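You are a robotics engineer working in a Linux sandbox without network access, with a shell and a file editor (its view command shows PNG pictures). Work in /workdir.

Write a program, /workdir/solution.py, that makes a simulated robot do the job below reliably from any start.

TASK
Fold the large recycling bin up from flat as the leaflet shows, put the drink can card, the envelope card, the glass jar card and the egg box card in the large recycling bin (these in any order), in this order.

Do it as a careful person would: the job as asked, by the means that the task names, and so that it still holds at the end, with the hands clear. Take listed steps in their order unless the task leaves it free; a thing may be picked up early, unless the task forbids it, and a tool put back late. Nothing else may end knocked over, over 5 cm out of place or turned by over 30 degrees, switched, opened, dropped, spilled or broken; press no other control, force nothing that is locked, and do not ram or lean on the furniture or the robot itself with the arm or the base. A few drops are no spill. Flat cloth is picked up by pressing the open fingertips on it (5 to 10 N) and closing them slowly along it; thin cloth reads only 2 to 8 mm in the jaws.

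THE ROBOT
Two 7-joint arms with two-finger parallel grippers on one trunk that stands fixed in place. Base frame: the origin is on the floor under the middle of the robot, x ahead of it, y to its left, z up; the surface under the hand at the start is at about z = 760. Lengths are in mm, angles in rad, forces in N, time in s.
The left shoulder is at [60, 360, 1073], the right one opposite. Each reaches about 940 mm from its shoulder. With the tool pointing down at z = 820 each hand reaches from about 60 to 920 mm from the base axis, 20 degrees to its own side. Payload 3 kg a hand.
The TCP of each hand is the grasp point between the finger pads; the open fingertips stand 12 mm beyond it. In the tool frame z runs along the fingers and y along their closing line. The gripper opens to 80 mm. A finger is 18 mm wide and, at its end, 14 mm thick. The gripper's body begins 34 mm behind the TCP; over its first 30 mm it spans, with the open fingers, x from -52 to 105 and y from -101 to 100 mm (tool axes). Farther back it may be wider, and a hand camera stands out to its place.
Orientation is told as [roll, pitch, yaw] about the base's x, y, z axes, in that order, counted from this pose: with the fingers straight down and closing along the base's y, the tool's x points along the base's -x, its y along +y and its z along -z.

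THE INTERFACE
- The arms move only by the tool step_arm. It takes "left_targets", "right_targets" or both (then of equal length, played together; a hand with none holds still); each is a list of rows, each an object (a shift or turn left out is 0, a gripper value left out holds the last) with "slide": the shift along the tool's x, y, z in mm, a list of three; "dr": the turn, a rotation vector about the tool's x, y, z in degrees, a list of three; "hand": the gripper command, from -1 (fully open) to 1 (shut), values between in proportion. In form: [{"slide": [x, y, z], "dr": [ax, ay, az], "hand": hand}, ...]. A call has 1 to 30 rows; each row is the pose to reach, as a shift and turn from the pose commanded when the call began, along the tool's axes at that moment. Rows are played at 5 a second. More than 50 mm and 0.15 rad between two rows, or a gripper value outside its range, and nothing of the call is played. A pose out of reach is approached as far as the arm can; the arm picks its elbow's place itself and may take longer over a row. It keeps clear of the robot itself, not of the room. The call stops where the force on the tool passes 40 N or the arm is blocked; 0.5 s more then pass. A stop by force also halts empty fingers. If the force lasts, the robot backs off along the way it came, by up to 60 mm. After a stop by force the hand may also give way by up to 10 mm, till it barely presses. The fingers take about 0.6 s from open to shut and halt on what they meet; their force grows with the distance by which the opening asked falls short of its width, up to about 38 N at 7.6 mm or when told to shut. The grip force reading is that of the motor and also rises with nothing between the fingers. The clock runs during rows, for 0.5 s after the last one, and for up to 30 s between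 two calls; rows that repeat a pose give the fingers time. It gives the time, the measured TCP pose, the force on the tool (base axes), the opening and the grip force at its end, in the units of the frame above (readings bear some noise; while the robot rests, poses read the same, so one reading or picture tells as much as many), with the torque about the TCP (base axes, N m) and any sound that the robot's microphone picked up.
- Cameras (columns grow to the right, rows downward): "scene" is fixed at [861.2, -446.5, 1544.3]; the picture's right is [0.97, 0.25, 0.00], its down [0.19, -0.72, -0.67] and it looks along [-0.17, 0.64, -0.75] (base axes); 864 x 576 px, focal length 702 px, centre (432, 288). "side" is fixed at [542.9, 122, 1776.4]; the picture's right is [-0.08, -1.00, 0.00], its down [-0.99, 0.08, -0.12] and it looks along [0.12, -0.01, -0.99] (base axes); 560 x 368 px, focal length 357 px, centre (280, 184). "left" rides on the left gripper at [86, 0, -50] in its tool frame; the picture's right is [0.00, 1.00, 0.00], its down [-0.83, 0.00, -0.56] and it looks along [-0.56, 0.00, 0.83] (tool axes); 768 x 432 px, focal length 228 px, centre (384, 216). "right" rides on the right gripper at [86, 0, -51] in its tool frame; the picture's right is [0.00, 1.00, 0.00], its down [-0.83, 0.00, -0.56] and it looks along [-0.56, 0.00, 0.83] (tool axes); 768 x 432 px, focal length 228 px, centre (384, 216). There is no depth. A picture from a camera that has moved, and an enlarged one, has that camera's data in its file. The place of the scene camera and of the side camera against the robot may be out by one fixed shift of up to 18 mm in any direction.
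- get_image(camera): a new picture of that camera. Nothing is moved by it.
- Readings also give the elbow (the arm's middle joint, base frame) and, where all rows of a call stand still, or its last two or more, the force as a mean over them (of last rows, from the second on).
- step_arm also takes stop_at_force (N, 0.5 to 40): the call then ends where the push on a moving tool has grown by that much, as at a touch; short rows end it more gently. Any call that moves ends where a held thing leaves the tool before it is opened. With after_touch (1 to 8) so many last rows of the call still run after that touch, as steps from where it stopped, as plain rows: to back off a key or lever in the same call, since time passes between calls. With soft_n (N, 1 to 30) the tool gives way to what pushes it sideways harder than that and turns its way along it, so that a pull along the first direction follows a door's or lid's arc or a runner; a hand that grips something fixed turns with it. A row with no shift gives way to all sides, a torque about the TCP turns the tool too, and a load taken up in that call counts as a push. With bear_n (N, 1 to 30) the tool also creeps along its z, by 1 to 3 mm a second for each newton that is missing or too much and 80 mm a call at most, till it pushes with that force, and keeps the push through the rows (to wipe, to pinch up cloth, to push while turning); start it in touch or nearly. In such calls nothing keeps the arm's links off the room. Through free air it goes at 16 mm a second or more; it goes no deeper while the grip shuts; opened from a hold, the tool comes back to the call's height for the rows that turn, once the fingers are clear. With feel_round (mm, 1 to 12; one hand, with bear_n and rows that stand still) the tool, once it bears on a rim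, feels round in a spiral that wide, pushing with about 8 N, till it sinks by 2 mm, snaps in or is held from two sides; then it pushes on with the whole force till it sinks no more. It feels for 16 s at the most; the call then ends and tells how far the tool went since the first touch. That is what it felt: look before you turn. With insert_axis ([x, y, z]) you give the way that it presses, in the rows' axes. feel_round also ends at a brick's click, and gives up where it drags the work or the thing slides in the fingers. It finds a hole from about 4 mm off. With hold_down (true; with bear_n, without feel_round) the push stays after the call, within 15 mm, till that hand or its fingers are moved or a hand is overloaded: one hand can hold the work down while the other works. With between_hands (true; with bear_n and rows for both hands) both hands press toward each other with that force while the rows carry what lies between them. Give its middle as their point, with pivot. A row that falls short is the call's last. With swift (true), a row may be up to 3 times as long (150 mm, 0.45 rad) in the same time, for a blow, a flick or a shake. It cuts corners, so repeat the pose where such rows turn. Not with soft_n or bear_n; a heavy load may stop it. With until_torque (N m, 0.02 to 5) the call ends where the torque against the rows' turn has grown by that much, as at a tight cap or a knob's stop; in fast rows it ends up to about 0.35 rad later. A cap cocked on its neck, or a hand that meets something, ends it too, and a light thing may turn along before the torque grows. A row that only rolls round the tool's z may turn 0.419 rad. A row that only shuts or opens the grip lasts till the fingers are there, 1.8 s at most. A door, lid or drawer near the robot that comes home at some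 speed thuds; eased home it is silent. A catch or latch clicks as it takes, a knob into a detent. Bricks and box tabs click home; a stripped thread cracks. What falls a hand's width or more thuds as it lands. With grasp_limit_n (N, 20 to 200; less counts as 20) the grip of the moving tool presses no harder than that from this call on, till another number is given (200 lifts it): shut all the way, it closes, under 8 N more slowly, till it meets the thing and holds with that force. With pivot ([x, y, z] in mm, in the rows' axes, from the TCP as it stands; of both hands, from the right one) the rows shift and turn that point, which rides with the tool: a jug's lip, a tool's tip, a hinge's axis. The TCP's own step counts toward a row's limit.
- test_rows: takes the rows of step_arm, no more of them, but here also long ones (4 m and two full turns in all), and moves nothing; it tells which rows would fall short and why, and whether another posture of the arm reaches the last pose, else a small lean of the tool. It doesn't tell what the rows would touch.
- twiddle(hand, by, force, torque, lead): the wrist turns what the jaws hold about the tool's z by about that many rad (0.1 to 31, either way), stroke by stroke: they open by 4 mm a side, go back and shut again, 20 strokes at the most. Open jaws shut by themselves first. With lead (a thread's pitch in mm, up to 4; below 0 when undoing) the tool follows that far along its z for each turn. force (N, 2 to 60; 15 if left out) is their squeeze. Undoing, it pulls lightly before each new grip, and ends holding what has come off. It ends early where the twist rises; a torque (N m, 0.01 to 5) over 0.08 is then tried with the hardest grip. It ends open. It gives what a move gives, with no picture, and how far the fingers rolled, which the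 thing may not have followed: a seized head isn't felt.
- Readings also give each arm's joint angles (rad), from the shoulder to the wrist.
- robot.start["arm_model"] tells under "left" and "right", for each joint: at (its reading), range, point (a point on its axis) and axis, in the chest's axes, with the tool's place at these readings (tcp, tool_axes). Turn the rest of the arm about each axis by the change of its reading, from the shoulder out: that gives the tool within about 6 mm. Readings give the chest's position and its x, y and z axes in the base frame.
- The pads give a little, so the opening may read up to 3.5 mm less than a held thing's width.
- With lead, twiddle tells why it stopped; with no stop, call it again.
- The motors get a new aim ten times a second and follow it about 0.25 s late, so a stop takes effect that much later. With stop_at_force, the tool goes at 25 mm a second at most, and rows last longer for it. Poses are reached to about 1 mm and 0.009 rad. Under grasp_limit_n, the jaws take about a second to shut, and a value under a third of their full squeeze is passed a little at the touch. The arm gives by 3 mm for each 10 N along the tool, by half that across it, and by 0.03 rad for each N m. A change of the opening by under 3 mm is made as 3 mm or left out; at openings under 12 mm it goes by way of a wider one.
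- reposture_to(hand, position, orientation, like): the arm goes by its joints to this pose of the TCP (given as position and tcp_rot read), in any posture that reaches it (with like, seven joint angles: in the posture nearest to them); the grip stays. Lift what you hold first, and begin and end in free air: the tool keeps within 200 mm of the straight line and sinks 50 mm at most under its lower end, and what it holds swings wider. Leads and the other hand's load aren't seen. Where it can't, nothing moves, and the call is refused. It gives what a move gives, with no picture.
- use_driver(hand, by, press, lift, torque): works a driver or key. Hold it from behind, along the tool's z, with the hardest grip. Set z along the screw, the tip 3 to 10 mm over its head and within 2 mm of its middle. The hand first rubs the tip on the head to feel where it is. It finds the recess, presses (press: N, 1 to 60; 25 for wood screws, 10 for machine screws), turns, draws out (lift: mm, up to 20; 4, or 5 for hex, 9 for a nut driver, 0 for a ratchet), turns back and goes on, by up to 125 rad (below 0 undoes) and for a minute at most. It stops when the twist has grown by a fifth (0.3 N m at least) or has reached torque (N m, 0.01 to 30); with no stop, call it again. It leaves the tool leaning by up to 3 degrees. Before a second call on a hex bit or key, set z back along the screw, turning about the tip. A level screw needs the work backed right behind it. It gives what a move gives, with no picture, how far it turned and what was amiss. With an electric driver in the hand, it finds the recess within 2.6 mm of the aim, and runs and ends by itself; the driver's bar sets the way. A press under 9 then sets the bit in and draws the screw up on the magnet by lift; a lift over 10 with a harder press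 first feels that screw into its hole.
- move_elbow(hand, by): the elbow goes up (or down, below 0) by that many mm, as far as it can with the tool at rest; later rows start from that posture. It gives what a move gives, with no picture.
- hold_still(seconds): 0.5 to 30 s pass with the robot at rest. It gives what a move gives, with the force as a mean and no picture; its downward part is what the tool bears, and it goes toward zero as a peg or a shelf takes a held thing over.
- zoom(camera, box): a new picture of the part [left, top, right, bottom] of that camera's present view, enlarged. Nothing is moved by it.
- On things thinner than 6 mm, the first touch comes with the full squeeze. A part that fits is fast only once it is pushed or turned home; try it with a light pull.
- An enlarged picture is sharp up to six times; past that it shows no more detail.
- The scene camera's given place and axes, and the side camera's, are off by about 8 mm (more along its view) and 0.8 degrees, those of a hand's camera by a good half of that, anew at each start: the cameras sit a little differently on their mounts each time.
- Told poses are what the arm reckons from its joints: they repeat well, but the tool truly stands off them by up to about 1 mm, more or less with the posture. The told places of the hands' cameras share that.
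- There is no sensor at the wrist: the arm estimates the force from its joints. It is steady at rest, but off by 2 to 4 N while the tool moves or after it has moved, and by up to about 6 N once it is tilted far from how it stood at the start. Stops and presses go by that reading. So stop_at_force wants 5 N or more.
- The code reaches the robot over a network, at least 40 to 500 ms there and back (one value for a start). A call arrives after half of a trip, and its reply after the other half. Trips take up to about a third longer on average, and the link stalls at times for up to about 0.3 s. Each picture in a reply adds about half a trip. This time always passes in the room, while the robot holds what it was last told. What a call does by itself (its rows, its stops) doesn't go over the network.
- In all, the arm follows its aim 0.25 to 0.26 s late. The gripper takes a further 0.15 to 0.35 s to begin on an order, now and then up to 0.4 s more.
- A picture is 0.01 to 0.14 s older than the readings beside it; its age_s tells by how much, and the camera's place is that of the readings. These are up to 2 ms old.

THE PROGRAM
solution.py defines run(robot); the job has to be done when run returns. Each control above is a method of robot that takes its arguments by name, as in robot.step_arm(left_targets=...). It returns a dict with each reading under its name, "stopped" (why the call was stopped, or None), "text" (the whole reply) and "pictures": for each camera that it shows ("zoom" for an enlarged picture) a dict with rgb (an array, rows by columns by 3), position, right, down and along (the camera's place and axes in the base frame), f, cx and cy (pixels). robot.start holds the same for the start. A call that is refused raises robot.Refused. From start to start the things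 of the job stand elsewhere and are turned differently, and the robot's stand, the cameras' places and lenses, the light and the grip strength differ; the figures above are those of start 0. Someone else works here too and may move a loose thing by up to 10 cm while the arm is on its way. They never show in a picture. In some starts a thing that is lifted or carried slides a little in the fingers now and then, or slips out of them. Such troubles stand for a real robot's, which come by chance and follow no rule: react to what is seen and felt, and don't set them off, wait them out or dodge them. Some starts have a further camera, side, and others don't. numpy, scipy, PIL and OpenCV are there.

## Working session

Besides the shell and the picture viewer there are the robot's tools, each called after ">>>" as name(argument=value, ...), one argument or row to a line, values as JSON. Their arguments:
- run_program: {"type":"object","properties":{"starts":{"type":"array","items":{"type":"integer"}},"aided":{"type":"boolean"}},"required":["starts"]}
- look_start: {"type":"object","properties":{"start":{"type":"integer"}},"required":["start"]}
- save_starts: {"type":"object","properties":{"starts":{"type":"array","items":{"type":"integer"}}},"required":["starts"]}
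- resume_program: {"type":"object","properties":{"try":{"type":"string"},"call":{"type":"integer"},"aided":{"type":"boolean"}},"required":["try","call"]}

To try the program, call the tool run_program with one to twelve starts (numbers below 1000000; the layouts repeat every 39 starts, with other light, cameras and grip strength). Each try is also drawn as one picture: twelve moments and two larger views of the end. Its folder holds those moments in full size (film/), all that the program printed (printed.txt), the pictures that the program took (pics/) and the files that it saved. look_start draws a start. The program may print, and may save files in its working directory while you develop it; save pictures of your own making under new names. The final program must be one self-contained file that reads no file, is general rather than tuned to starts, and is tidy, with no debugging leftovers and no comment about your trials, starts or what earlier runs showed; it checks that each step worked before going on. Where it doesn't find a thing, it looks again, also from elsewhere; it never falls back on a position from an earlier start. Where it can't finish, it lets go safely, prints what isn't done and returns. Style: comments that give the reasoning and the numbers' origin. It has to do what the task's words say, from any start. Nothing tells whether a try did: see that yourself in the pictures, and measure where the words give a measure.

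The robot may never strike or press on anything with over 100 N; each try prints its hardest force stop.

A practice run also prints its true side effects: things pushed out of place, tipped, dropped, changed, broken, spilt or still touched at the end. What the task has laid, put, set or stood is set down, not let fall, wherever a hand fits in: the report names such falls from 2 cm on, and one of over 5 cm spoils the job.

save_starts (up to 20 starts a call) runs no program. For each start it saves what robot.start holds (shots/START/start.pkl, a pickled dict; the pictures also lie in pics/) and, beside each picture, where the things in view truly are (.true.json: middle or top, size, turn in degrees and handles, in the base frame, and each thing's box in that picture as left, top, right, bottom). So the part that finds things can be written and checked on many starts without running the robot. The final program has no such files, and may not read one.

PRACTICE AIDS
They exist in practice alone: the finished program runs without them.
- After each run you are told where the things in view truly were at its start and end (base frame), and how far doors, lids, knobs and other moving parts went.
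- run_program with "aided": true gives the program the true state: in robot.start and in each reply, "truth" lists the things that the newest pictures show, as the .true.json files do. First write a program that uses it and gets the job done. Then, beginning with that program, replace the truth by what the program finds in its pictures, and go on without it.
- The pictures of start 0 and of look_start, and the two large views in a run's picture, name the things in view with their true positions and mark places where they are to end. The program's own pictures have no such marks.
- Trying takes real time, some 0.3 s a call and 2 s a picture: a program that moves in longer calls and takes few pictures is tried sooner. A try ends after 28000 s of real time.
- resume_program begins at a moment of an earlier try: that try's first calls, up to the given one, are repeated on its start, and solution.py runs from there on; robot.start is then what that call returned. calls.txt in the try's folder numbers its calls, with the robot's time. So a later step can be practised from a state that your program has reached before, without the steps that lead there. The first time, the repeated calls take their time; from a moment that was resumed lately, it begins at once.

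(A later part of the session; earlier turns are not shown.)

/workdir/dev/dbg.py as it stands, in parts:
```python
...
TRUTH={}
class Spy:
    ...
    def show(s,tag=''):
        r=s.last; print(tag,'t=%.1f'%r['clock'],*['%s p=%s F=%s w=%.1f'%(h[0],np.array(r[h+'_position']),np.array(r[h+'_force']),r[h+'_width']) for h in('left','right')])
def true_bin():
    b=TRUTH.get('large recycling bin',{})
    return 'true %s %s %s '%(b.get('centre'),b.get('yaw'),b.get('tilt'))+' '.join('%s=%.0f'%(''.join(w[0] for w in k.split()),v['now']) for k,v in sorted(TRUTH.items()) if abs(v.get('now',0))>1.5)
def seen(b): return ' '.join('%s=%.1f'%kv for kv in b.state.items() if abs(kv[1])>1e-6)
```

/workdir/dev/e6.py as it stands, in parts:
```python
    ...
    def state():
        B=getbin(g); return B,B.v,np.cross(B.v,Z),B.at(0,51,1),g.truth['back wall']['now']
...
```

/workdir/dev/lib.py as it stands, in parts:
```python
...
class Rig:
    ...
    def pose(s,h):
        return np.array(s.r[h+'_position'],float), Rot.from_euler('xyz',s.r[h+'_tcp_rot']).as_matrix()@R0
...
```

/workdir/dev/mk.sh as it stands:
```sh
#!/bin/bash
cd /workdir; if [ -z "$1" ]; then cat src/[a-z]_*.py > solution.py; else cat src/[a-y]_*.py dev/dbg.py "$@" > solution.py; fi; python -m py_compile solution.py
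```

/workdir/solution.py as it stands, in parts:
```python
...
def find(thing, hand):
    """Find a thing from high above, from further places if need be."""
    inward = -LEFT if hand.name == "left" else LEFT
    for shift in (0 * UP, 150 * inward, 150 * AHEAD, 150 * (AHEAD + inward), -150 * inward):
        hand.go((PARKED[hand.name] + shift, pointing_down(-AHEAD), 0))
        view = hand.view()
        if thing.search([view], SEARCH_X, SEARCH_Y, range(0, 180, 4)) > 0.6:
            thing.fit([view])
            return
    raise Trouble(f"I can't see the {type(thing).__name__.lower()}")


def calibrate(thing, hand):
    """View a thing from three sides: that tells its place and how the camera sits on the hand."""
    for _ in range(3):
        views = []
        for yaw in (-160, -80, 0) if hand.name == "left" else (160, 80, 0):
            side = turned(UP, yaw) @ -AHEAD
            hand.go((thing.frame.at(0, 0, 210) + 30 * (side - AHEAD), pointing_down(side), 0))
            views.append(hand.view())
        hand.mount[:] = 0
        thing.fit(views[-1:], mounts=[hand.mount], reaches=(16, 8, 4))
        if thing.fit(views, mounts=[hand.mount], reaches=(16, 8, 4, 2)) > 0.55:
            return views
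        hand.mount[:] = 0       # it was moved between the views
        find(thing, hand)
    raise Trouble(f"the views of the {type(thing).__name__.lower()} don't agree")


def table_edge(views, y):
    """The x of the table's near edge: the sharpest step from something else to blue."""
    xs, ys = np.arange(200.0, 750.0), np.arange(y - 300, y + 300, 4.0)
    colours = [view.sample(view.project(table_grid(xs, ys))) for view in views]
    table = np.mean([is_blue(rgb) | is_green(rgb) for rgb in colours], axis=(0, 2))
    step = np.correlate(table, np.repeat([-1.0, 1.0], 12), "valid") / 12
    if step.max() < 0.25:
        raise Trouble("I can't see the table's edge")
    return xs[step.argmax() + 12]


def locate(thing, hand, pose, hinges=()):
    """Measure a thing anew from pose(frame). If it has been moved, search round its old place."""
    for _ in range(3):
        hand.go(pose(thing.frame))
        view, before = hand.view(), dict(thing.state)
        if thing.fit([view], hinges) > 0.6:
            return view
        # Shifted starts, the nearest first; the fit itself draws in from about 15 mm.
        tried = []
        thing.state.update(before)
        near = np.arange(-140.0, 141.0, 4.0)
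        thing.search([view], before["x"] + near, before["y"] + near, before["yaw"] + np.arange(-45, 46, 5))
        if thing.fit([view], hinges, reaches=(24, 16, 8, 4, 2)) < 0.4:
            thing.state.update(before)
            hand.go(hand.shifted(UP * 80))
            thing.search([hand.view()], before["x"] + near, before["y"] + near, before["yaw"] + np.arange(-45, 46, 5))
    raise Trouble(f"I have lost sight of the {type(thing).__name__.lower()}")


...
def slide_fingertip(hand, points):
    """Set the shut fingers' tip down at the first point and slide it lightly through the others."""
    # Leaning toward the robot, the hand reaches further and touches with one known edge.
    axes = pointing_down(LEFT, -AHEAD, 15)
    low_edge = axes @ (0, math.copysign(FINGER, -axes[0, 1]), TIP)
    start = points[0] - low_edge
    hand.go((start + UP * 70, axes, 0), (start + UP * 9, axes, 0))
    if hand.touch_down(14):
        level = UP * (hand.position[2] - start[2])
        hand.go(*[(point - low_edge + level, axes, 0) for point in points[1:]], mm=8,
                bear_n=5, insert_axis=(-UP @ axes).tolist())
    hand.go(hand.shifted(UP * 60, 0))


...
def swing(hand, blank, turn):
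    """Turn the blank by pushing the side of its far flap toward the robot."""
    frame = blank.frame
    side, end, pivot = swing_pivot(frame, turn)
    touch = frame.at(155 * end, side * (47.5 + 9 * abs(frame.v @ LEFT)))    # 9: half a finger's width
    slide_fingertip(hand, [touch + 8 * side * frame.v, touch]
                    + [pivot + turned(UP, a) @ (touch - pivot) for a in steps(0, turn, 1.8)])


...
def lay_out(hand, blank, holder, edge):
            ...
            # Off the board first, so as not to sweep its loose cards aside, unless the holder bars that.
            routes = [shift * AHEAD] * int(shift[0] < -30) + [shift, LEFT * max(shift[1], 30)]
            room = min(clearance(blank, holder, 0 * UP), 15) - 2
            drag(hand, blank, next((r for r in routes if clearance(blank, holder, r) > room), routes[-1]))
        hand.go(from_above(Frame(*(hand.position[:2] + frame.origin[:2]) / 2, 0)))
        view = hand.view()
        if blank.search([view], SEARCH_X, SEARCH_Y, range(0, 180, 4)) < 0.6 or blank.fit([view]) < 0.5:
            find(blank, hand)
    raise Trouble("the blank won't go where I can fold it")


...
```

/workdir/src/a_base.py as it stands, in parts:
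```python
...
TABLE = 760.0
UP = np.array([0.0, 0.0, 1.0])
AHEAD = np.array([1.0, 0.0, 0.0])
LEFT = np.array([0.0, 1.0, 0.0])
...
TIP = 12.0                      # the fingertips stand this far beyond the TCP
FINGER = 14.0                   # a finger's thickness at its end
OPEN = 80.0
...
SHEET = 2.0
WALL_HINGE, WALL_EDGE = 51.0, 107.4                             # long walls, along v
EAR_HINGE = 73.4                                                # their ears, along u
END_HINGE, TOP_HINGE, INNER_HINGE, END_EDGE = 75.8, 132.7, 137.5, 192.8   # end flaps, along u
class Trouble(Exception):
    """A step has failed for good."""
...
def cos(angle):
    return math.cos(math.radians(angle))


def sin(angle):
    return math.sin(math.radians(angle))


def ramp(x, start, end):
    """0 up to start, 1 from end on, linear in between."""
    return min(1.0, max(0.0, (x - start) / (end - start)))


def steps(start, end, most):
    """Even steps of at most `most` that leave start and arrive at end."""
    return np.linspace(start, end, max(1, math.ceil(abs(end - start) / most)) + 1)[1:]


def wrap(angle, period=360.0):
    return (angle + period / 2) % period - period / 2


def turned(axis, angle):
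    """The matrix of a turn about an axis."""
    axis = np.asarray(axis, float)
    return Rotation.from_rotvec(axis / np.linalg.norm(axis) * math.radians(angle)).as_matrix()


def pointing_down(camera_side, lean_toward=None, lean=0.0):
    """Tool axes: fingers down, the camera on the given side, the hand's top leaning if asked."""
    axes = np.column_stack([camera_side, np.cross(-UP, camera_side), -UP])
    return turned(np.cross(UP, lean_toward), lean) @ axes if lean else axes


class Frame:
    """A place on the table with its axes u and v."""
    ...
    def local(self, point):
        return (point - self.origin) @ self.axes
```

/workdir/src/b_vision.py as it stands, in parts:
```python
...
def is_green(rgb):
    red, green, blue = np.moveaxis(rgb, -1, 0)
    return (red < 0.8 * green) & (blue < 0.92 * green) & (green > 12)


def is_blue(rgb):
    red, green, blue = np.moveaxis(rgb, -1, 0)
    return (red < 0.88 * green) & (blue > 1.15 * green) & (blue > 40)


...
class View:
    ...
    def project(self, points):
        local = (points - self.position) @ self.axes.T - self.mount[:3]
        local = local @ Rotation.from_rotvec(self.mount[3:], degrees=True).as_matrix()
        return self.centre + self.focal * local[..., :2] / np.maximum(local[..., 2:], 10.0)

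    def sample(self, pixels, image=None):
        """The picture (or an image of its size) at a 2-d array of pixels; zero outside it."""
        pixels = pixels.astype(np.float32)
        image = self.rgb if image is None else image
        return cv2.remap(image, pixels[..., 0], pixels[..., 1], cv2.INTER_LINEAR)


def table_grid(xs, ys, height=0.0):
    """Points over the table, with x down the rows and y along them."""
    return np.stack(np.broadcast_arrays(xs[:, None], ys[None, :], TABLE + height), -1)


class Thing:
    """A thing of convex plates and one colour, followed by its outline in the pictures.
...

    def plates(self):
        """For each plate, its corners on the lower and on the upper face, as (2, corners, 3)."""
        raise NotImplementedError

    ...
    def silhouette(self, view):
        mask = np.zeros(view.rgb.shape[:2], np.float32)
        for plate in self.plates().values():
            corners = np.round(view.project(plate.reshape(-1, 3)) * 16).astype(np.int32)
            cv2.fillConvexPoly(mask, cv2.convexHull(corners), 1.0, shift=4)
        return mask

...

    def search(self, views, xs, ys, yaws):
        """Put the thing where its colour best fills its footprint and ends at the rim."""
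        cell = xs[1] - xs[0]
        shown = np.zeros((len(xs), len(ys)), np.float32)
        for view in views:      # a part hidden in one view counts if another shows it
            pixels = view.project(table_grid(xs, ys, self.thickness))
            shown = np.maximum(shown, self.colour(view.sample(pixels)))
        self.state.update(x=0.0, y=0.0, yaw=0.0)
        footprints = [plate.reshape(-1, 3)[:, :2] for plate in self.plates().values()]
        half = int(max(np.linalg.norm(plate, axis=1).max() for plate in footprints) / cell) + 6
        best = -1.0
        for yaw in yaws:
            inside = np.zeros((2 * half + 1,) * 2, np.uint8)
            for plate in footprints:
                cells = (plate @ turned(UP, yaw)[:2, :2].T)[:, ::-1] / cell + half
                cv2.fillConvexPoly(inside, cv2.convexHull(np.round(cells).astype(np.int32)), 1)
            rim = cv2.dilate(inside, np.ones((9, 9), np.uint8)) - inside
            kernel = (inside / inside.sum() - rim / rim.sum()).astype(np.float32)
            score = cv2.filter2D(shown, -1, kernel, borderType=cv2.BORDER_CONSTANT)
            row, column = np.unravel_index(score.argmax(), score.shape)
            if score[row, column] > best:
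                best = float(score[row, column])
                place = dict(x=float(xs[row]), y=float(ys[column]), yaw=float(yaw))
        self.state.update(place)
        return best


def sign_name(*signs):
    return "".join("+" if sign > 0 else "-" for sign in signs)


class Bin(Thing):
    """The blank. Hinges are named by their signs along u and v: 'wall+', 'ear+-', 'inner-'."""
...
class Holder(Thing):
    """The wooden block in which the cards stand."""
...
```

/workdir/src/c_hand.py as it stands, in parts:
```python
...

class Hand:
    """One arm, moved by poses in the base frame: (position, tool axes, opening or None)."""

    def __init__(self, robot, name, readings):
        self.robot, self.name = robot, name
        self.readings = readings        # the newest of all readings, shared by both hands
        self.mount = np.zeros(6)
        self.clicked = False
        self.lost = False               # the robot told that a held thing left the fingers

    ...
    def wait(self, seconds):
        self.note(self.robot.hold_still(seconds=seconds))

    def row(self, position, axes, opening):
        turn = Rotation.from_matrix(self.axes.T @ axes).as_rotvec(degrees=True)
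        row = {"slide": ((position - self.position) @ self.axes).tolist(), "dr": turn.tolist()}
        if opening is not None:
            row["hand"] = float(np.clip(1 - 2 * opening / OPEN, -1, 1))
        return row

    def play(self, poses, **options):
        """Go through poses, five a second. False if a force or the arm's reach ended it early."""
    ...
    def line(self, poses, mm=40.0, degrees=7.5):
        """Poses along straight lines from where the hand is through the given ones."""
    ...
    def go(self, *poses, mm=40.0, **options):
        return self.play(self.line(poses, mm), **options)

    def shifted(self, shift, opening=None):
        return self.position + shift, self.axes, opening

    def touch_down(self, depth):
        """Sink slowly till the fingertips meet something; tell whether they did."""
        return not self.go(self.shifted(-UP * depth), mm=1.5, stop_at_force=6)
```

View /workdir/dev/t.png

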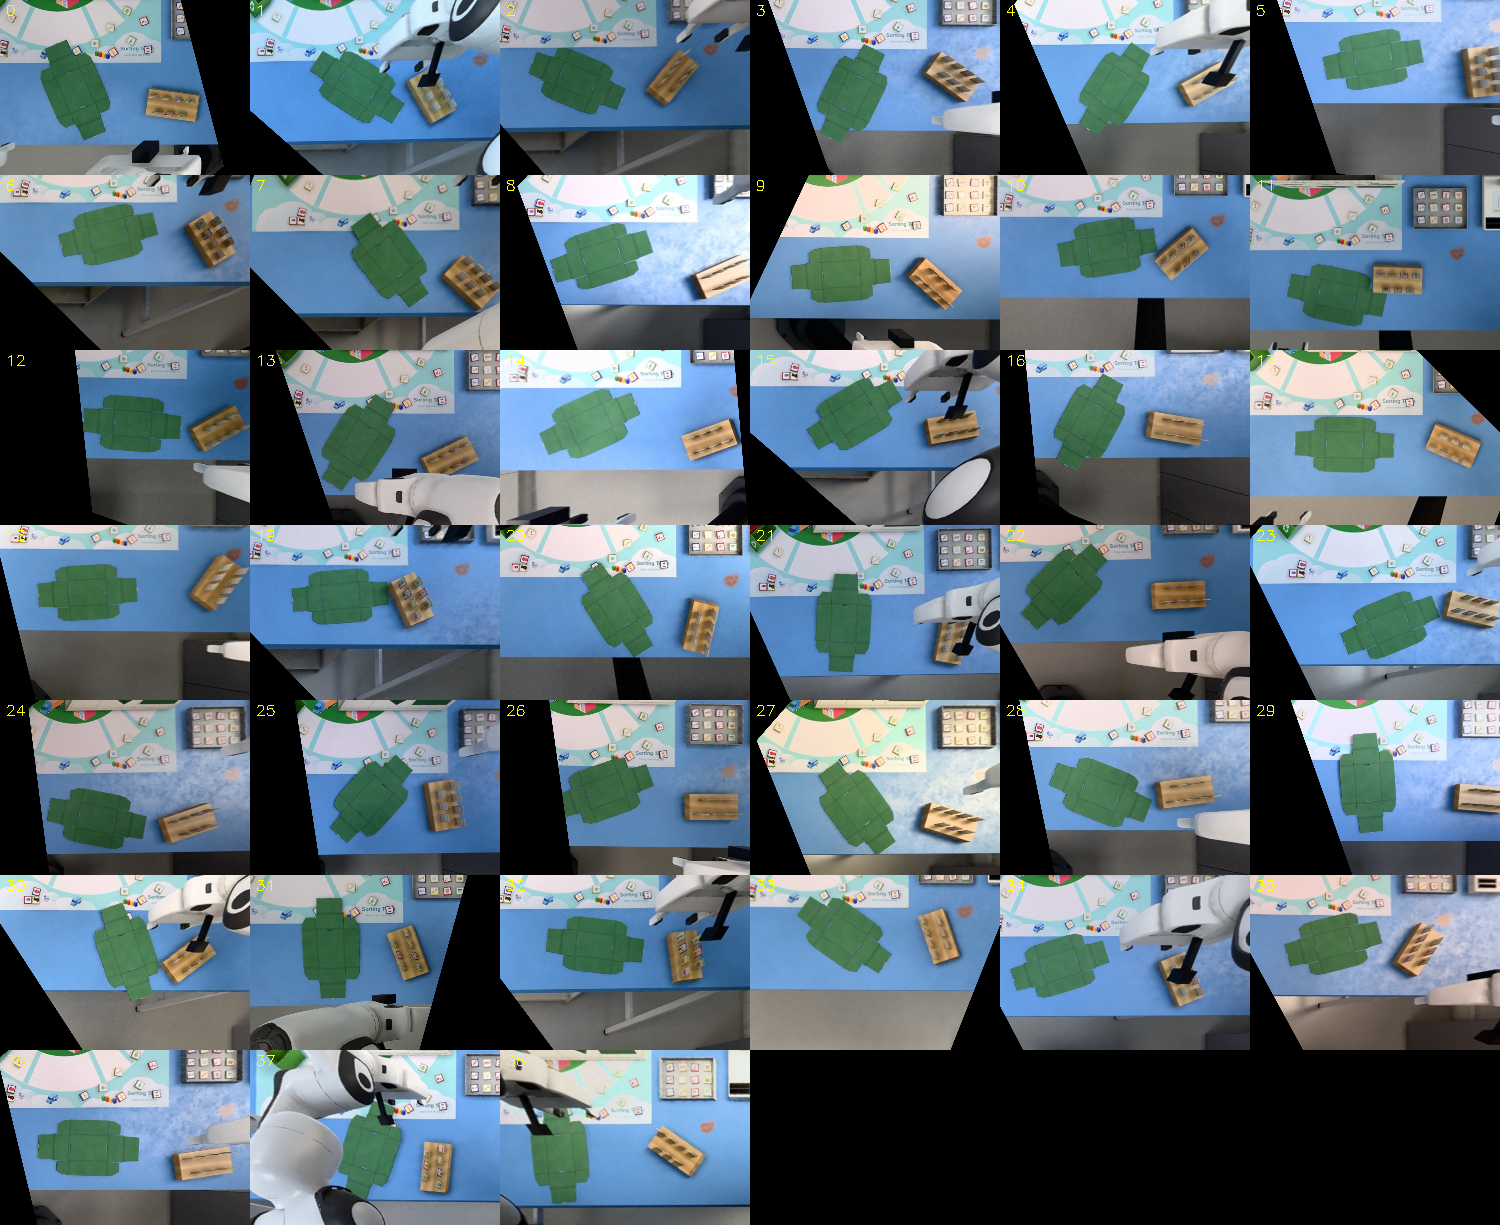

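```bash
cd /workdir; python - <<'EOF'
import re
p='src/b_vision.py'; s=open(p).read()
a=s.index("    def search(self, views, xs, ys, yaws):"); b=s.index("def sign_name(")
s=s[:a]+'''    def search(self, view, xs, ys, yaws):
        """Put the thing where its colour best fills its shape and ends at the rim (score 0 to 1).

        The picture and the shape are both cast on the table along the camera's rays.
        """
        cell, half = xs[1] - xs[0], 70
        shown = self.colour(view.sample(view.project(table_grid(xs, ys)))).astype(np.float32)
        best, middle = -1.0, self.frame.origin
        for yaw in yaws:
            self.state["yaw"] = yaw
            inside = np.zeros((2 * half + 1,) * 2, np.uint8)
            for plate in self.plates().values():
                cells = (view.cast(plate.reshape(-1, 3)) - middle)[:, 1::-1] / cell + half
                cv2.fillConvexPoly(inside, cv2.convexHull(np.round(cells).astype(np.int32)), 1)
            rim = cv2.dilate(inside, np.ones((9, 9), np.uint8)) - inside
            kernel = (inside / inside.sum() - rim / rim.sum()).astype(np.float32)
            score = cv2.filter2D(shown, -1, kernel, borderType=cv2.BORDER_CONSTANT)
            row, column = np.unravel_index(score.argmax(), score.shape)
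            if score[row, column] > best:
                best = float(score[row, column])
                place = dict(x=float(xs[row]), y=float(ys[column]), yaw=float(yaw))
        self.state.update(place)
        return best

    def scan(self, view, hinge, angles):
        """Set a hinge to the angle at which the thing covers most of its colour and least else."""
        gain = 2 * self.colour(view.rgb).astype(np.float32) - 1

        def score(angle):
            self.state[hinge] = angle
            return float((self.silhouette(view) * gain).sum())

        self.state[hinge] = float(max(angles, key=score))


'''+s[b:]
s=s.replace('''    def sample(self, pixels, image=None):''','''    def cast(self, points):
        """Where the camera's rays through these points meet the table."""
        rays = points - self.position
        return self.position + rays * (TABLE - self.position[2]) / rays[..., 2:]

    def sample(self, pixels, image=None):''')
s=s.replace('''    def plates(self):
        def fold(''','''    def swap_ends(self):
        """Rename the hinges after the bin has been turned half round."""
        self.state = {key.translate(str.maketrans("+-", "-+")): value for key, value in self.state.items()}

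    def plates(self):
        def fold(''')
open(p,'w').write(s)

p='src/c_hand.py'; s=open(p).read()
s=s.replace('''class Hand:
''','''REACH = 710.0       # from shoulder to wrist; at 719 the arm is straight and its elbow may flip


class Hand:
''')
s=s.replace('''        self.mount = np.zeros(6)
''','''        self.shoulder = np.array([60.0, 360.0 if name == "left" else -360.0, 1073.0])
        self.mount = np.zeros(6)
''')
s=s.replace('''    def row(self, position, axes, opening):
''','''    def excess(self, position, axes, opening=None):
        """By how much a pose is out of reach. The wrist is 207 behind the TCP, 88 off its axis."""
        arm = position - 207 * axes[:, 2] - self.shoulder
        along = arm @ axes[:, 2]
        return math.hypot(math.sqrt(arm @ arm - along ** 2) - 88, along) - REACH

    def row(self, position, axes, opening):
        inward = (self.shoulder - position) * (1, 1, 0)
        position = position + inward / np.linalg.norm(inward) * max(0.0, self.excess(position, axes))
''')
s=s.rstrip()+'''


def by_edge(point, axes, side, opening=0.0):
    """The pose that puts the fingertips' outer edge on the given side at this point."""
    across = math.copysign(opening / 2 + FINGER, axes[:, 1] @ side)
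    return point - axes @ (0, across, TIP), axes, opening


'''
open(p,'w').write(s)
EOF
cat > src/d_place.py <<'EOF'
# ----------------------------------------------------------------------------------- finding

SEARCH_X, SEARCH_Y = np.arange(250.0, 1050.0, 4.0), np.arange(-650.0, 750.0, 4.0)
PARKED = {"left": np.array([450.0, 330.0, 1040.0]), "right": np.array([450.0, -300.0, 1040.0])}


def park(hand):
    hand.go(hand.shifted(UP * max(0.0, TABLE + 140 - hand.position[2])),
            (PARKED[hand.name], pointing_down(-AHEAD), None))


def find(thing, hand):
    """Find a flat thing from high above, from further places if need be."""
    inward = -LEFT if hand.name == "left" else LEFT
    for shift in (0 * UP, 150 * inward, 150 * AHEAD, 150 * (AHEAD + inward), -150 * inward):
        hand.go((PARKED[hand.name] + shift, pointing_down(-AHEAD), 0))
        view = hand.view()
        thing.state.update(x=hand.position[0] + 150, y=hand.position[1] + 150 * inward[1])
        if thing.search(view, SEARCH_X, SEARCH_Y, range(0, 180, 4)) > 0.55:
            thing.fit([view])
            return
    raise Trouble(f"I can't see the {type(thing).__name__.lower()}")


def calibrate(thing, hand):
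    """View a thing from three sides: that tells its place and how the camera sits on the hand."""
    for _ in range(3):
        views = []
        for yaw in (0, -80, -160) if hand.name == "left" else (0, 80, 160):
            side = turned(UP, yaw) @ -AHEAD
            hand.go((thing.frame.at(0, 0, 210) + 30 * (side - AHEAD), pointing_down(side), 0))
            views.append(hand.view())
        thing.fit(views[:1], mounts=[hand.mount], reaches=(16, 8, 4))
        if thing.fit(views, mounts=[hand.mount], reaches=(16, 8, 4, 2)) > 0.55:
            return views
        hand.mount[:] = 0       # it was moved between the views
        find(thing, hand)
    raise Trouble(f"the views of the {type(thing).__name__.lower()} don't agree")


def bare_strip(views, y):
    """The x of the table's near edge and of the game board's: the steps to and from its blue."""
    xs, ys = np.arange(200.0, 1050.0), np.arange(y - 300, y + 300, 4.0)
    colours = [view.sample(view.project(table_grid(xs, ys))) for view in views]
    bare = np.mean([is_blue(rgb) | is_green(rgb) for rgb in colours], axis=(0, 2))
    step = np.correlate(bare, np.repeat([-1.0, 1.0], 12), "valid") / 12
    edge = step[:550].argmax()
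    if step[edge] < 0.25:
        raise Trouble("I can't see the table's edge")
    return xs[edge + 12], xs[edge + 12 + 250 + step[edge + 250:].argmin()]


def locate(thing, hand, pose, hinges=None):
    """Measure a thing from pose(frame), and hinges ({name: angles to try}); tell if it had moved."""
    hinges, was = hinges or {}, thing.frame.origin
    for attempt in range(4):
        position, axes, opening = pose(thing.frame)
        hand.go((position + UP * 40 * (attempt // 2), axes, opening))
        view, before = hand.view(), dict(thing.state)
        for anew in (False, True):
            if anew:
                thing.state.update(before)
                near = np.arange(-400.0, 400.0, 4.0)
                thing.search(view, before["x"] + near, before["y"] + near, before["yaw"] + np.arange(-60, 61, 5))
            thing.fit([view], reaches=(24, 12, 6))
            for hinge, angles in hinges.items():
                thing.scan(view, hinge, angles)
            if thing.fit([view], list(hinges)) > 0.45:
                break
        else:
            thing.state.update(before)
            continue
        if np.linalg.norm(thing.frame.origin[:2] - (before["x"], before["y"])) < 25:
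            return np.linalg.norm(thing.frame.origin - was) > 25
    raise Trouble(f"I have lost sight of the {type(thing).__name__.lower()}")


# ---------------------------------------------------------------------- laying the blank out

def from_above(frame):
    return frame.at(0, 0, 200) - 20 * AHEAD, pointing_down(LEFT), 0


def slide_fingertip(hand, points):
    """Set the shut fingers' tip down at the first point and slide it lightly through the others."""
    axes = pointing_down(LEFT, -AHEAD, 15)      # leaning, it reaches further and has one known low edge
    poses = [by_edge(point, axes, -AHEAD) for point in points]
    start = poses[0][0]
    hand.go((start + UP * 70, axes, 0), (start + UP * 9, axes, 0))
    if hand.touch_down(14):
        level = UP * (hand.position[2] - start[2])
        hand.go(*[(position + level, axes, 0) for position, _, _ in poses[1:]], mm=8,
                bear_n=5, insert_axis=(-UP @ axes).tolist())
    hand.go(hand.shifted(UP * 60, 0))


def drag(hand, blank, stroke, board):
    """Drag the blank by its floor. The fingertip slips forward on it, so it starts behind the middle."""
    start = blank.frame.origin - stroke / 6
    start[0] = min(start[0], board - 90)
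    slide_fingertip(hand, [start, start + stroke])


def swing_points(frame, turn):
    """Where to push on the far flap's side for this turn, which way, and the point it turns about."""
    side = math.copysign(1, frame.v @ AHEAD)
    end = -math.copysign(1, turn) * side
    reach = 47.5 + 9 * abs(frame.v @ LEFT)      # the flap's half width and the finger's
    return frame.at(150 * end, side * reach), -side * frame.v, frame.at(-78 * end, 0)


def swing(hand, blank, turn):
    """Turn the blank by pushing the side of its far flap toward the robot."""
    touch, way, pivot = swing_points(blank.frame, turn)
    slide_fingertip(hand, [touch - 8 * way, touch]
                    + [pivot + turned(UP, angle) @ (touch - pivot) for angle in steps(0, turn, 1.8)])


def clearance(thing, holder, shift):
    """How near a thing comes to the holder on this shift."""
    corners = [plate[0] for plate in thing.plates().values()]
    rim = np.vstack([c + (np.roll(c, 1, 0) - c) * share for c in corners for share in np.arange(0, 1, 0.1)])
    return min((np.abs(holder.frame.local(rim + shift * share)[:, :2]) - (95, 50)).max(1).min()
               for share in np.linspace(0, 1, 12))


def offset_from_work_place(job):
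    """The shift to the place for folding, and whether the blank is near enough to it.

    Near the table's edge both arms reach it best. To the right, the hand that holds the flap
    down (245 from the middle) has to clear the holder.
    """
    least = max(job.holder.corners()[:, 1].max() + 245, 170)
    most = max(least + 24, 250)
    x, y, _ = job.bin.frame.origin
    shift = np.array([job.edge + 82 - x, np.clip(y, least + 12, most - 12) - y, 0])
    return shift, abs(shift[0]) < 14 and least < y < most


def lay_out(job):
    """Bring the flat blank lengthwise in front of the robot, by drags and swings."""
    hand, blank, holder = job.left, job.bin, job.holder
    gain = 1.1      # stroke per shift: the fingertip grips the blank little better than the table does
    for _ in range(16):
        frame = blank.frame
        turn = wrap(90 - blank.state["yaw"], 180)
        shift, ready = offset_from_work_place(job)
        if abs(turn) < 7 and ready:
            blank.state["yaw"] = 90 - turn
            return
        if abs(turn) >= 7:
            # Start the swing where it will end at the work place, with the finger off the board.
            touch, _, pivot = swing_points(frame, turn)
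            shift = shift - (turned(UP, turn) - np.eye(3)) @ (frame.origin - pivot)
            spare = min(job.board - 45 - touch[0], 850 - touch[0])
            shift[0] = min(shift[0], spare - 12)
            shift[1] = max(shift[1], holder.corners()[:, 1].max() + 235 - frame.origin[1])
            ready = spare > 0 and -25 < shift[0] < 40 and -90 < shift[1] < 15
        if ready:
            swing(hand, blank, float(np.clip(turn, -50, 50)))
        else:
            # Off the board first, so as not to sweep its loose cards aside, unless the holder bars that.
            on_board = blank.corners()[:, 0].max() > job.board
            routes = [shift * AHEAD] * int(on_board and shift[0] < -30) + [shift, LEFT * max(shift[1], 30)]
            room = min(clearance(blank, holder, 0 * UP), 15) - 2
            shift = next((route for route in routes if clearance(blank, holder, route) > room), routes[-1])
            shift = shift * min(1.0, 150 / np.linalg.norm(shift))
            drag(hand, blank, gain * shift, job.board)
        hand.go(from_above(Frame(*(hand.position[:2] + frame.origin[:2]) / 2, 0)))
        view = hand.view()
        if blank.search(view, SEARCH_X, SEARCH_Y, range(0, 180, 4)) < 0.6 or blank.fit([view]) < 0.5:
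            find(blank, hand)
        if not ready:
            followed = (blank.frame.origin - frame.origin) @ shift / (shift @ shift)
            gain = float(np.clip(gain / max(followed, 0.1), 1.0, 1.6))
    raise Trouble("the blank won't go where I can fold it")


EOF
cat > src/e_fold.py <<'EOF'
# ----------------------------------------------------------------------------------- folding
# The creases spring back by some 70 degrees, so every panel is bent well past its place. The right
# hand keeps the bin from sliding, the left one folds and, between its steps, measures the bin.

END_WALL = 73.4     # the middle of a finished end wall, along u


def over_end(frame):
    return frame.at(110, 0, 150), pointing_down(frame.u), 32


def measure(job, hinges=None):
    return locate(job.bin, job.left, over_end, hinges)


def let_go(hand, away):
    """Open, rise clear of the bin and step aside."""
    hand.play([hand.shifted(0, max(hand.width, 36))] * 3)
    hand.go(hand.shifted(UP * 75), hand.shifted(UP * 100 + away))


def hold_flap_down(hand, frame):
    """Press the idle end flap on the table with two wide-set fingertips, so it can't turn."""
    for lean in range(3, 16):       # as upright as the reach allows, for the camera to clear the cards
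        axes = pointing_down(-frame.u, -frame.u, lean)
        position = frame.at(-152, 0, SHEET) - TIP * axes[:, 2]
        if hand.excess(position, axes) < -2:
            break
    hand.go((position + UP * 110, axes, 76), (position + UP * 7, axes, 76))
    hand.touch_down(12)
    hand.play([(hand.position, axes, 76)] * 6, bear_n=25, hold_down=True, insert_axis=(-UP @ axes).tolist())


def raise_wall(hand, frame, side):
    """Push on a long wall's edge, carry it up by friction, and hold it bent over till it sets."""
    outward, hinge = frame.v * side, frame.at(-5, WALL_HINGE * side, SHEET / 2)
    axes = pointing_down(frame.u, -outward, 2)

    def finger(out, up):
        return by_edge(hinge + outward * out + UP * up, axes, -outward)

    def at(angle):      # the wall is 56 long: 53 presses on its edge, 44 to 48 lie on its face
        if angle <= 90:
            return finger((53 - ramp(angle, 0, 45)) * cos(angle), low + 52 * sin(angle) - 8 * ramp(angle, 50, 80))
        radius = 44 + 4 * ramp(angle, 90, 140)
        return finger(radius * cos(angle) + sin(angle), radius * sin(angle) - cos(angle))

    hand.go(finger(64, 90), finger(64, 3))
    hand.touch_down(9)      # beyond the table's edge it touches nothing and ends below the wall
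    low = hand.position[2] - finger(64, 0)[0][2] + 0.2
    hand.play(hand.line([at(0)], mm=3) + [at(angle) for angle in (0, 2, 4, 7, 10, 14, 18, *steps(18, 160, 8))])
    hand.wait(8)
    hand.play([at(angle) for angle in steps(160, 80, 15)] + [finger(25, 45), finger(25, 90)])


def crease_ear(hand, frame, side):
    """Bend an ear to and fro between nearly shut fingers, which puts no load on its wall."""
    outward, hinge = frame.v * side, frame.at(EAR_HINGE, 53 * side, 22 + TIP)

    def at(angle, opening, shift=0):
        return (hinge + 35 * (frame.u * cos(angle) - outward * sin(angle)) + shift,
                turned(UP, -side * angle) @ pointing_down(-side * frame.u), opening)

    hand.go(at(0, 40, UP * 60 + outward * 5), at(0, 40, outward * 5))
    hand.play([at(0, 5)] * 3)
    hand.play([at(angle, 5) for angle in steps(0, 135, 8.4)])
    hand.play([at(angle, 5) for angle in steps(135, 80, 8.4)] + [at(80, 25, UP * up) for up in (0, 0, 30, 60)])


def grip_near_wall(hand, frame, u):
    """Pinch the near wall, leaning away from the working end. Gives the pose of that grip."""
    axes = pointing_down(-frame.u, -frame.u, 25)
    grip = frame.at(u, 52, 45)
    hand.go(hand.shifted(UP * max(0.0, TABLE + 105 - hand.position[2]), 40),
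            (grip + UP * 60, axes, 40), (grip, axes, 40))
    hand.play([(grip, axes, opening) for opening in (20, 0, 0)])
    return grip, axes


def fold_ear(hand, frame, side):
    """Sweep an ear inward with one finger and pinch it flat on its wall; tell whether it was there."""
    axes, opening = pointing_down(frame.u), 32

    def at(angle, up=0):    # the inner finger's corner runs along the ear's outer face, 15 over the floor
        radius = 38 if angle <= 90 else 24 + 8 * ramp(angle, 90, 140)
        u = EAR_HINGE + radius * cos(angle) + sin(angle) + 9
        v = WALL_HINGE - radius * sin(angle) + cos(angle) + FINGER * (angle <= 90) + opening / 2
        return frame.at(u, side * v, 15 + TIP + up), axes, opening

    hand.go(at(-20, 55), at(-20))
    hand.play([at(angle) for angle in (*steps(-20, 40, 8), *steps(40, 150, 10))])
    pinch = frame.at(EAR_HINGE - 24, side * 50, 15 + TIP)
    hand.play([(pinch, axes, 0)] * 4)
    width = hand.width
    hand.play([(pinch, axes, opening)] * 3 + [at(angle) for angle in (140, 120, 100, 85, 75)]
              + [at(75, 30), at(75, 60)])
    return width


def tip_up(hand, frame, grip, axes):
    """Tip the bin 45 degrees over the end flap's crease, so that the flap then stands off the table.

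    The bin is drawn back meanwhile: the flap trails, and the arm stays within its reach.
    """
    crease = frame.at(END_HINGE, 0, SHEET / 2)

    def at(angle):
        turn = turned(frame.v, angle)
        return (crease + turn @ (grip - crease) + UP * 2 * ramp(angle, 0, 10) - frame.u * draw * max(0, angle - 5),
                turn @ axes, 0)

    for draw in np.arange(4.0, 6.1, 0.5):
        if hand.excess(*at(45)) < 0:
            break
    hand.play([at(angle) for angle in (*steps(0, 45, 5), *steps(45, 0, 5), 0)])


def fold_end(hand, frame):
    """Raise the end flap, roll it over the ears and press its tab home; tell whether it clicked."""
    axes, length = pointing_down(frame.v), END_EDGE - END_HINGE

    def finger(out, up, v=0.0):
        return by_edge(frame.at(END_HINGE + out, v, SHEET / 2 + up), axes, -frame.u, OPEN)

    def raising(angle):     # under the flap's tip, beside its tab at first
        return finger(length * cos(angle) + sin(angle), max(5, length * sin(angle) - 30 + 14 * ramp(angle, 15, 75)),
                      25 - 25 * ramp(angle, 45, 90))

    def rolling(angle):     # round the top crease, 58 over the floor
        return finger(45 * cos(angle) + sin(angle) - 2.4 * ramp(angle, 90, 135), 58 + 45 * sin(angle) - cos(angle))

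    def astride(inner, outer, up):      # the fingers' inner faces along u, and their tips' height
        return frame.at((inner + outer) / 2, 0, up + TIP), axes, outer - inner

    def squeezing(opening, up):
        return astride(END_WALL - opening / 2, END_WALL + opening / 2, up)

    hand.go(finger(length + 9, 90, 25), finger(length + 9, 5, 25))
    hand.play([raising(angle) for angle in steps(5, 50, 5)])
    hand.play([raising(angle) for angle in steps(50, 90, 6)] + [rolling(angle) for angle in steps(90, 180, 8)])
    hand.play([astride(42, 122, 54)] + [astride(42, outer, 49) for outer in (122, 108, 94, 84, 79)])
    hand.play([astride(inner, 79, up) for inner, up in ((43, 44), (43, 39), (43, 34), (46, 28), (50, 22))])
    hand.clicked = False
    hand.play([astride(inner, 78, 20) for inner in (54, 58, 62, 66)])
    hand.play([squeezing(12, up) for up in (17, 14, 12, 10)] + [squeezing(0, 10)] * 3)
    hand.play([squeezing(12, 10)] * 3)      # eased, the inner wall slips down and its tab drops in
    return hand.clicked


def turn_round(hand, frame):
    """Turn the bin half round by its finished end, with the other end's flap tipped off the table."""
    grip, axes, heel = frame.at(END_WALL, 0, 30), pointing_down(frame.v), frame.at(77, 0)
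    tip = turned(frame.v, 3)

    def at(angle, position, axes):
        return frame.origin + turned(UP, angle) @ (position - frame.origin), turned(UP, angle) @ axes, 0

    tipped = heel + tip @ (grip - heel) + UP, tip @ axes
    hand.play([at(angle, *tipped) for angle in (0, 0, *steps(0, -180, 7.5))] + [at(-180, grip, axes)] * 2)


def pinch_end(hand, frame):
    grip, axes = frame.at(END_WALL, 0, 30), pointing_down(frame.v)
    hand.go((grip, axes, 20))
    hand.play([(grip, axes, 0)] * 3)


def fold_bin(job):
    left, right, box = job.left, job.right, job.bin
    hold_flap_down(right, box.frame)
    measure(job); job.log("held")
    for side in (1, -1):
        raise_wall(left, box.frame, side)
        wall = "wall" + sign_name(side)
        box.state.update({wall: 91.0, "ear+" + sign_name(side): -12.0, "ear-" + sign_name(side): -12.0})
        measure(job, {wall: range(0, 131, 10)}); job.log(wall)
    crease_ear(left, box.frame, -1)
    box.state["ear+-"] = 60.0
    measure(job); job.log("fork")
    for end in (0, 1):
        grip = grip_near_wall(right, box.frame, -50 if end else -60)
        measure(job); job.log("gripped")
        for side in (-1, 1):
            width = fold_ear(left, box.frame, side)
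            box.state["ear+" + sign_name(side)] = 90.0
            measure(job); job.log("ear %.1f" % width)
        left.go((box.frame.at(230, 0, 150), pointing_down(box.frame.v), OPEN))
        tip_up(right, box.frame, *grip)
        box.state["outer+"] = 20.0
        measure(job, {"outer+": range(0, 51, 5)}); job.log("tipped")
        clicked = fold_end(left, box.frame); job.log("end %s" % clicked)
        box.state.update({"outer+": 90.0, "top+": 94.0, "inner+": 85.0})
        pinch_end(left, box.frame)
        let_go(right, -170 * box.frame.u)
        if not end:
            turn_round(left, box.frame)
            box.swap_ends()
        let_go(left, 0)
        measure(job); job.log("done")


EOF
cat > dev/e28.py <<'EOF'
class Job:
    def log(s,tag):
        s.g.show(tag); print('     ',seen(s.bin),'agree %.2f'%s.agree); print('     ',true_bin())
def run(robot):
    g=Spy(robot); rd=dict(robot.start); j=Job(); j.g=g; L=j.left=Hand(g,'left',rd); R=j.right=Hand(g,'right',rd)
    b=j.bin=Bin(); h=j.holder=Holder()
    f0=Thing.fit
    def fit(*a,**k):
        j.agree=f0(*a,**k); return j.agree
    Thing.fit=fit
    find(h,R); print('holder',seen(h),TRUTH.get('card holder',{}).get('centre'))
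    find(b,L)
    V=calibrate(b,L); j.log('cal')
    j.edge,j.board=bare_strip(V[1:],b.state['y']); print('edge',j.edge,j.board)
    G=globals()
    for nm in ('drag','swing'):
        def wrapf(f,nm):
            def w(hand,blank,x,*a):
                print('t=%.0f'%rd['clock'],seen(blank),'->',nm,x); f(hand,blank,x,*a)
            return w
        G[nm]=wrapf(G[nm],nm)
    lay_out(j); j.log('laid')
    calibrate(b,L); j.log('cal'); print(L.mount)
    fold_bin(j)
EOF
dev/mk.sh dev/e28.py
```

```text
(no output)
```

>>> run_program(
  starts=[17],
  aided=true,
)

```text
start 17: the program crashed; ended at 232 s after 107 calls; force stops 1, the hardest at 40 N; side effects: big bin front is still touched; picture: runs/044_start17/film.png
truly, at the start (base frame, mm): large recycling bin middle [634.0, 206.0, 761.0], turned 89.0 degrees; drink can card middle [639.0, -148.0, 786.0], turned -113.0 degrees; large recycling bin top [630.0, 206.0, 762.0], turned 89.0 degrees; envelope card middle [603.0, -233.0, 786.0], turned -113.0 degrees; glass jar card middle [681.0, -191.0, 786.0], turned -113.0 degrees; egg box card middle [645.0, -276.0, 786.0], turned -113.0 degrees; large recycling bin back wall middle [554.0, 208.0, 761.0], turned to -0.0 degrees (shut 90.0, open 0.0); large recycling bin left back ear middle [554.0, 113.0, 761.0], turned to 0.0 degrees (shut 90.0, open 0.0); large recycling bin left outer wall middle [631.0, 102.0, 761.0], turned to 0.0 degrees (shut 90.0, open 0.0); large recycling bin left wall top middle [631.0, 71.0, 761.0], turned to -0.0 degrees (shut 90.0, open 0.0); large recycling bin front wall middle [714.0, 204.0, 761.0], turned to -0.0 degrees (shut 90.0, open 0.0); large recycling bin right back ear middle [559.0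, 304.0, 761.0], turned to -0.0 degrees (shut 90.0, open 0.0); large recycling bin left front ear middle [709.0, 109.0, 761.0], turned to -0.0 degrees (shut 90.0, open 0.0); large recycling bin right outer wall middle [637.0, 311.0, 761.0], turned to 0.0 degrees (shut 90.0, open 0.0); large recycling bin left inner wall middle [630.0, 41.0, 761.0], turned to -0.0 degrees (shut 90.0, open 0.0); glue tube card middle [663.0, -234.0, 786.0], turned -113.0 degrees
truly, at the end (base frame, mm): large recycling bin middle [497.0, 221.0, 762.0], turned -24.0 degrees; drink can card middle [639.0, -148.0, 786.0], turned -113.0 degrees; large recycling bin top [498.0, 224.0, 763.0], turned -24.0 degrees; envelope card middle [603.0, -233.0, 786.0], turned -113.0 degrees; glass jar card middle [681.0, -191.0, 786.0], turned -113.0 degrees; egg box card middle [645.0, -276.0, 786.0], turned -113.0 degrees; large recycling bin front wall middle [476.0, 174.0, 790.0], turned to 91.0 degrees (shut 90.0, open 0.0); large recycling bin right inner wall middle [561.0, 191.0, 791.0], turned to 84.5 degrees (shut 90.0, open 0.0); large recycling bin right wall top middle [564.0, 189.0, 819.0], turned to 94.8 degrees (shut 90.0, open 0.0); large recycling bin right outer wall middle [566.0, 189.0, 791.0], turned to 89.5 degrees (shut 90.0, open 0.0); large recycling bin left inner wall middle [349.0, 287.0, 786.0], turned to 1.2 degrees (shut 90.0, open 0.0); large recycling bin back wall middle [517.0, 267.0, 791.0], turned to 89.9 degrees (shut 90.0, open 0.0); large recycling bin left wall top middle [375.0, 275.0, 777.0], turned to 1.1 degrees (shut 90.0, open 0.0); large recycling bin left front ear middle [418.0, 224.0, 788.0], turned to 90.3 degrees (shut 90.0, open 0.0); large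 recycling bin left outer wall middle [402.0, 263.0, 769.0], turned to 14.8 degrees (shut 90.0, open 0.0); large recycling bin left back ear middle [442.0, 277.0, 789.0], turned to 90.4 degrees (shut 90.0, open 0.0)
truly, parts that move: large recycling bin back wall turns from 90 (shut) to 0 (open) degrees: -0 at the start, -0 to 154.3 on the way, 89.9 at the end; large recycling bin left back ear turns from 90 (shut) to 0 (open) degrees: 0 at the start, -30.2 to 172.1 on the way, 90.4 at the end; large recycling bin left outer wall turns from 90 (shut) to 0 (open) degrees: 0 at the start, -0.7 to 14.8 on the way, 14.8 at the end; large recycling bin left wall top turns from 90 (shut) to 0 (open) degrees: -0 at the start, -1 to 1.1 on the way, 1.1 at the end; large recycling bin front wall turns from 90 (shut) to 0 (open) degrees: -0 at the start, -0 to 154.7 on the way, 91 at the end; large recycling bin right back ear turns from 90 (shut) to 0 (open) degrees: -0 at the start, -30.2 to 172.1 on the way, 89.4 at the end; large recycling bin left front ear turns from 90 (shut) to 0 (open) degrees: -0 at the start, -31.7 to 172.1 on the way, 90.3 at the end; large recycling bin right outer wall turns from 90 (shut) to 0 (open) degrees: 0 at the start, 0 to 90.4 on the way, 89.5 at the end
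=[0.3 1.1 0.3] w=1.5
      x=496.9 y=221.2 yaw=155.2 wall-=92.2 ear--=90.0 ear+-=90.0 outer-=90.0 top-=94.0 inner-=85.0 wall+=92.5 ear-+=90.0 ear++=-12.0 agree 0.75
      true [497.0, 221.0, 761.0] -25.0 0 bw=90 fw=90 lbe=91 lfe=-14 rbe=89 rfe=90 riw=84 row=90 rwt=95
ear 5.9 t=219.4 l p=[398.4 266.1 910.1] F=[ 0.1  0.1 -1. ] w=31.8 r p=[520.9 153.6 805.5] F=[-0.5 -0.1 -0.6] w=1.5
      x=496.5 y=220.2 yaw=154.9 wall-=92.2 ear--=90.0 ear+-=90.0 outer-=90.0 top-=94.0 inner-=85.0 wall+=92.5 ear-+=90.0 ear++=90.0 agree 0.79
      true [498.0, 220.0, 762.0] -25.0 1 bw=90 fw=91 lbe=91 lfe=91 rbe=89 rfe=90 riw=84 row=90 rwt=95
  [t=223 left hand out of reach, approached as far as the arm can: row 9 (row 9: the arm would meet the robot's body; short by 13.0 mm and 0.157 rad)]
tipped t=229.6 l p=[396.7 266.9 909.9] F=[-0.2  0.4 -0.5] w=32.2 r p=[521.2 153.9 805.4] F=[-1.3 -0.4  0.2] w=1.5
      x=496.0 y=221.0 yaw=155.6 wall-=92.2 ear--=90.0 ear+-=90.0 outer-=90.0 top-=94.0 inner-=85.0 wall+=92.5 ear-+=90.0 ear++=90.0 outer+=16.4 agree 0.78
      true [497.0, 221.0, 762.0] -24.0 1 bw=90 fw=91 lbe=90 lfe=90 rbe=89 rfe=90 riw=84 row=90 rwt=95
  [t=232 left hand out of reach, approached as far as the arm can: row 7 (row 7: the arm would meet the robot's body; short by 10.0 mm and 0.105 rad)]
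Traceback (most recent call last):
  File "solution.py", line 883, in run
    fold_bin(j)
    ~~~~~~~~^^^
  File "solution.py", line 823, in fold_bin
    clicked = fold_end(left, box.frame); job.log("end %s" % clicked)
  File "solution.py", line 771, in fold_end
    hand.play([raising(angle) for angle in steps(5, 50, 5)])
    ~~~~~~~~~^^^^^^^^^^^^^^^^^^^^^^^^^^^^^^^^^^^^^^^^^^^^^^^
  File "solution.py", line 406, in play
    stop = self.note(self.robot.step_arm(**{self.name + "_targets": rows}, **options))["stopped"]
                     ~~~~~~~~~~~~~~~~~~~^^^^^^^^^^^^^^^^^^^^^^^^^^^^^^^^^^^^^^^^^^^^^
  File "solution.py", line 853, in <lambda>
    return lambda **a: s._note(f(**a))
                               ~^^^^^
Refused: row 1 steps farther than a row can; nothing moved
```

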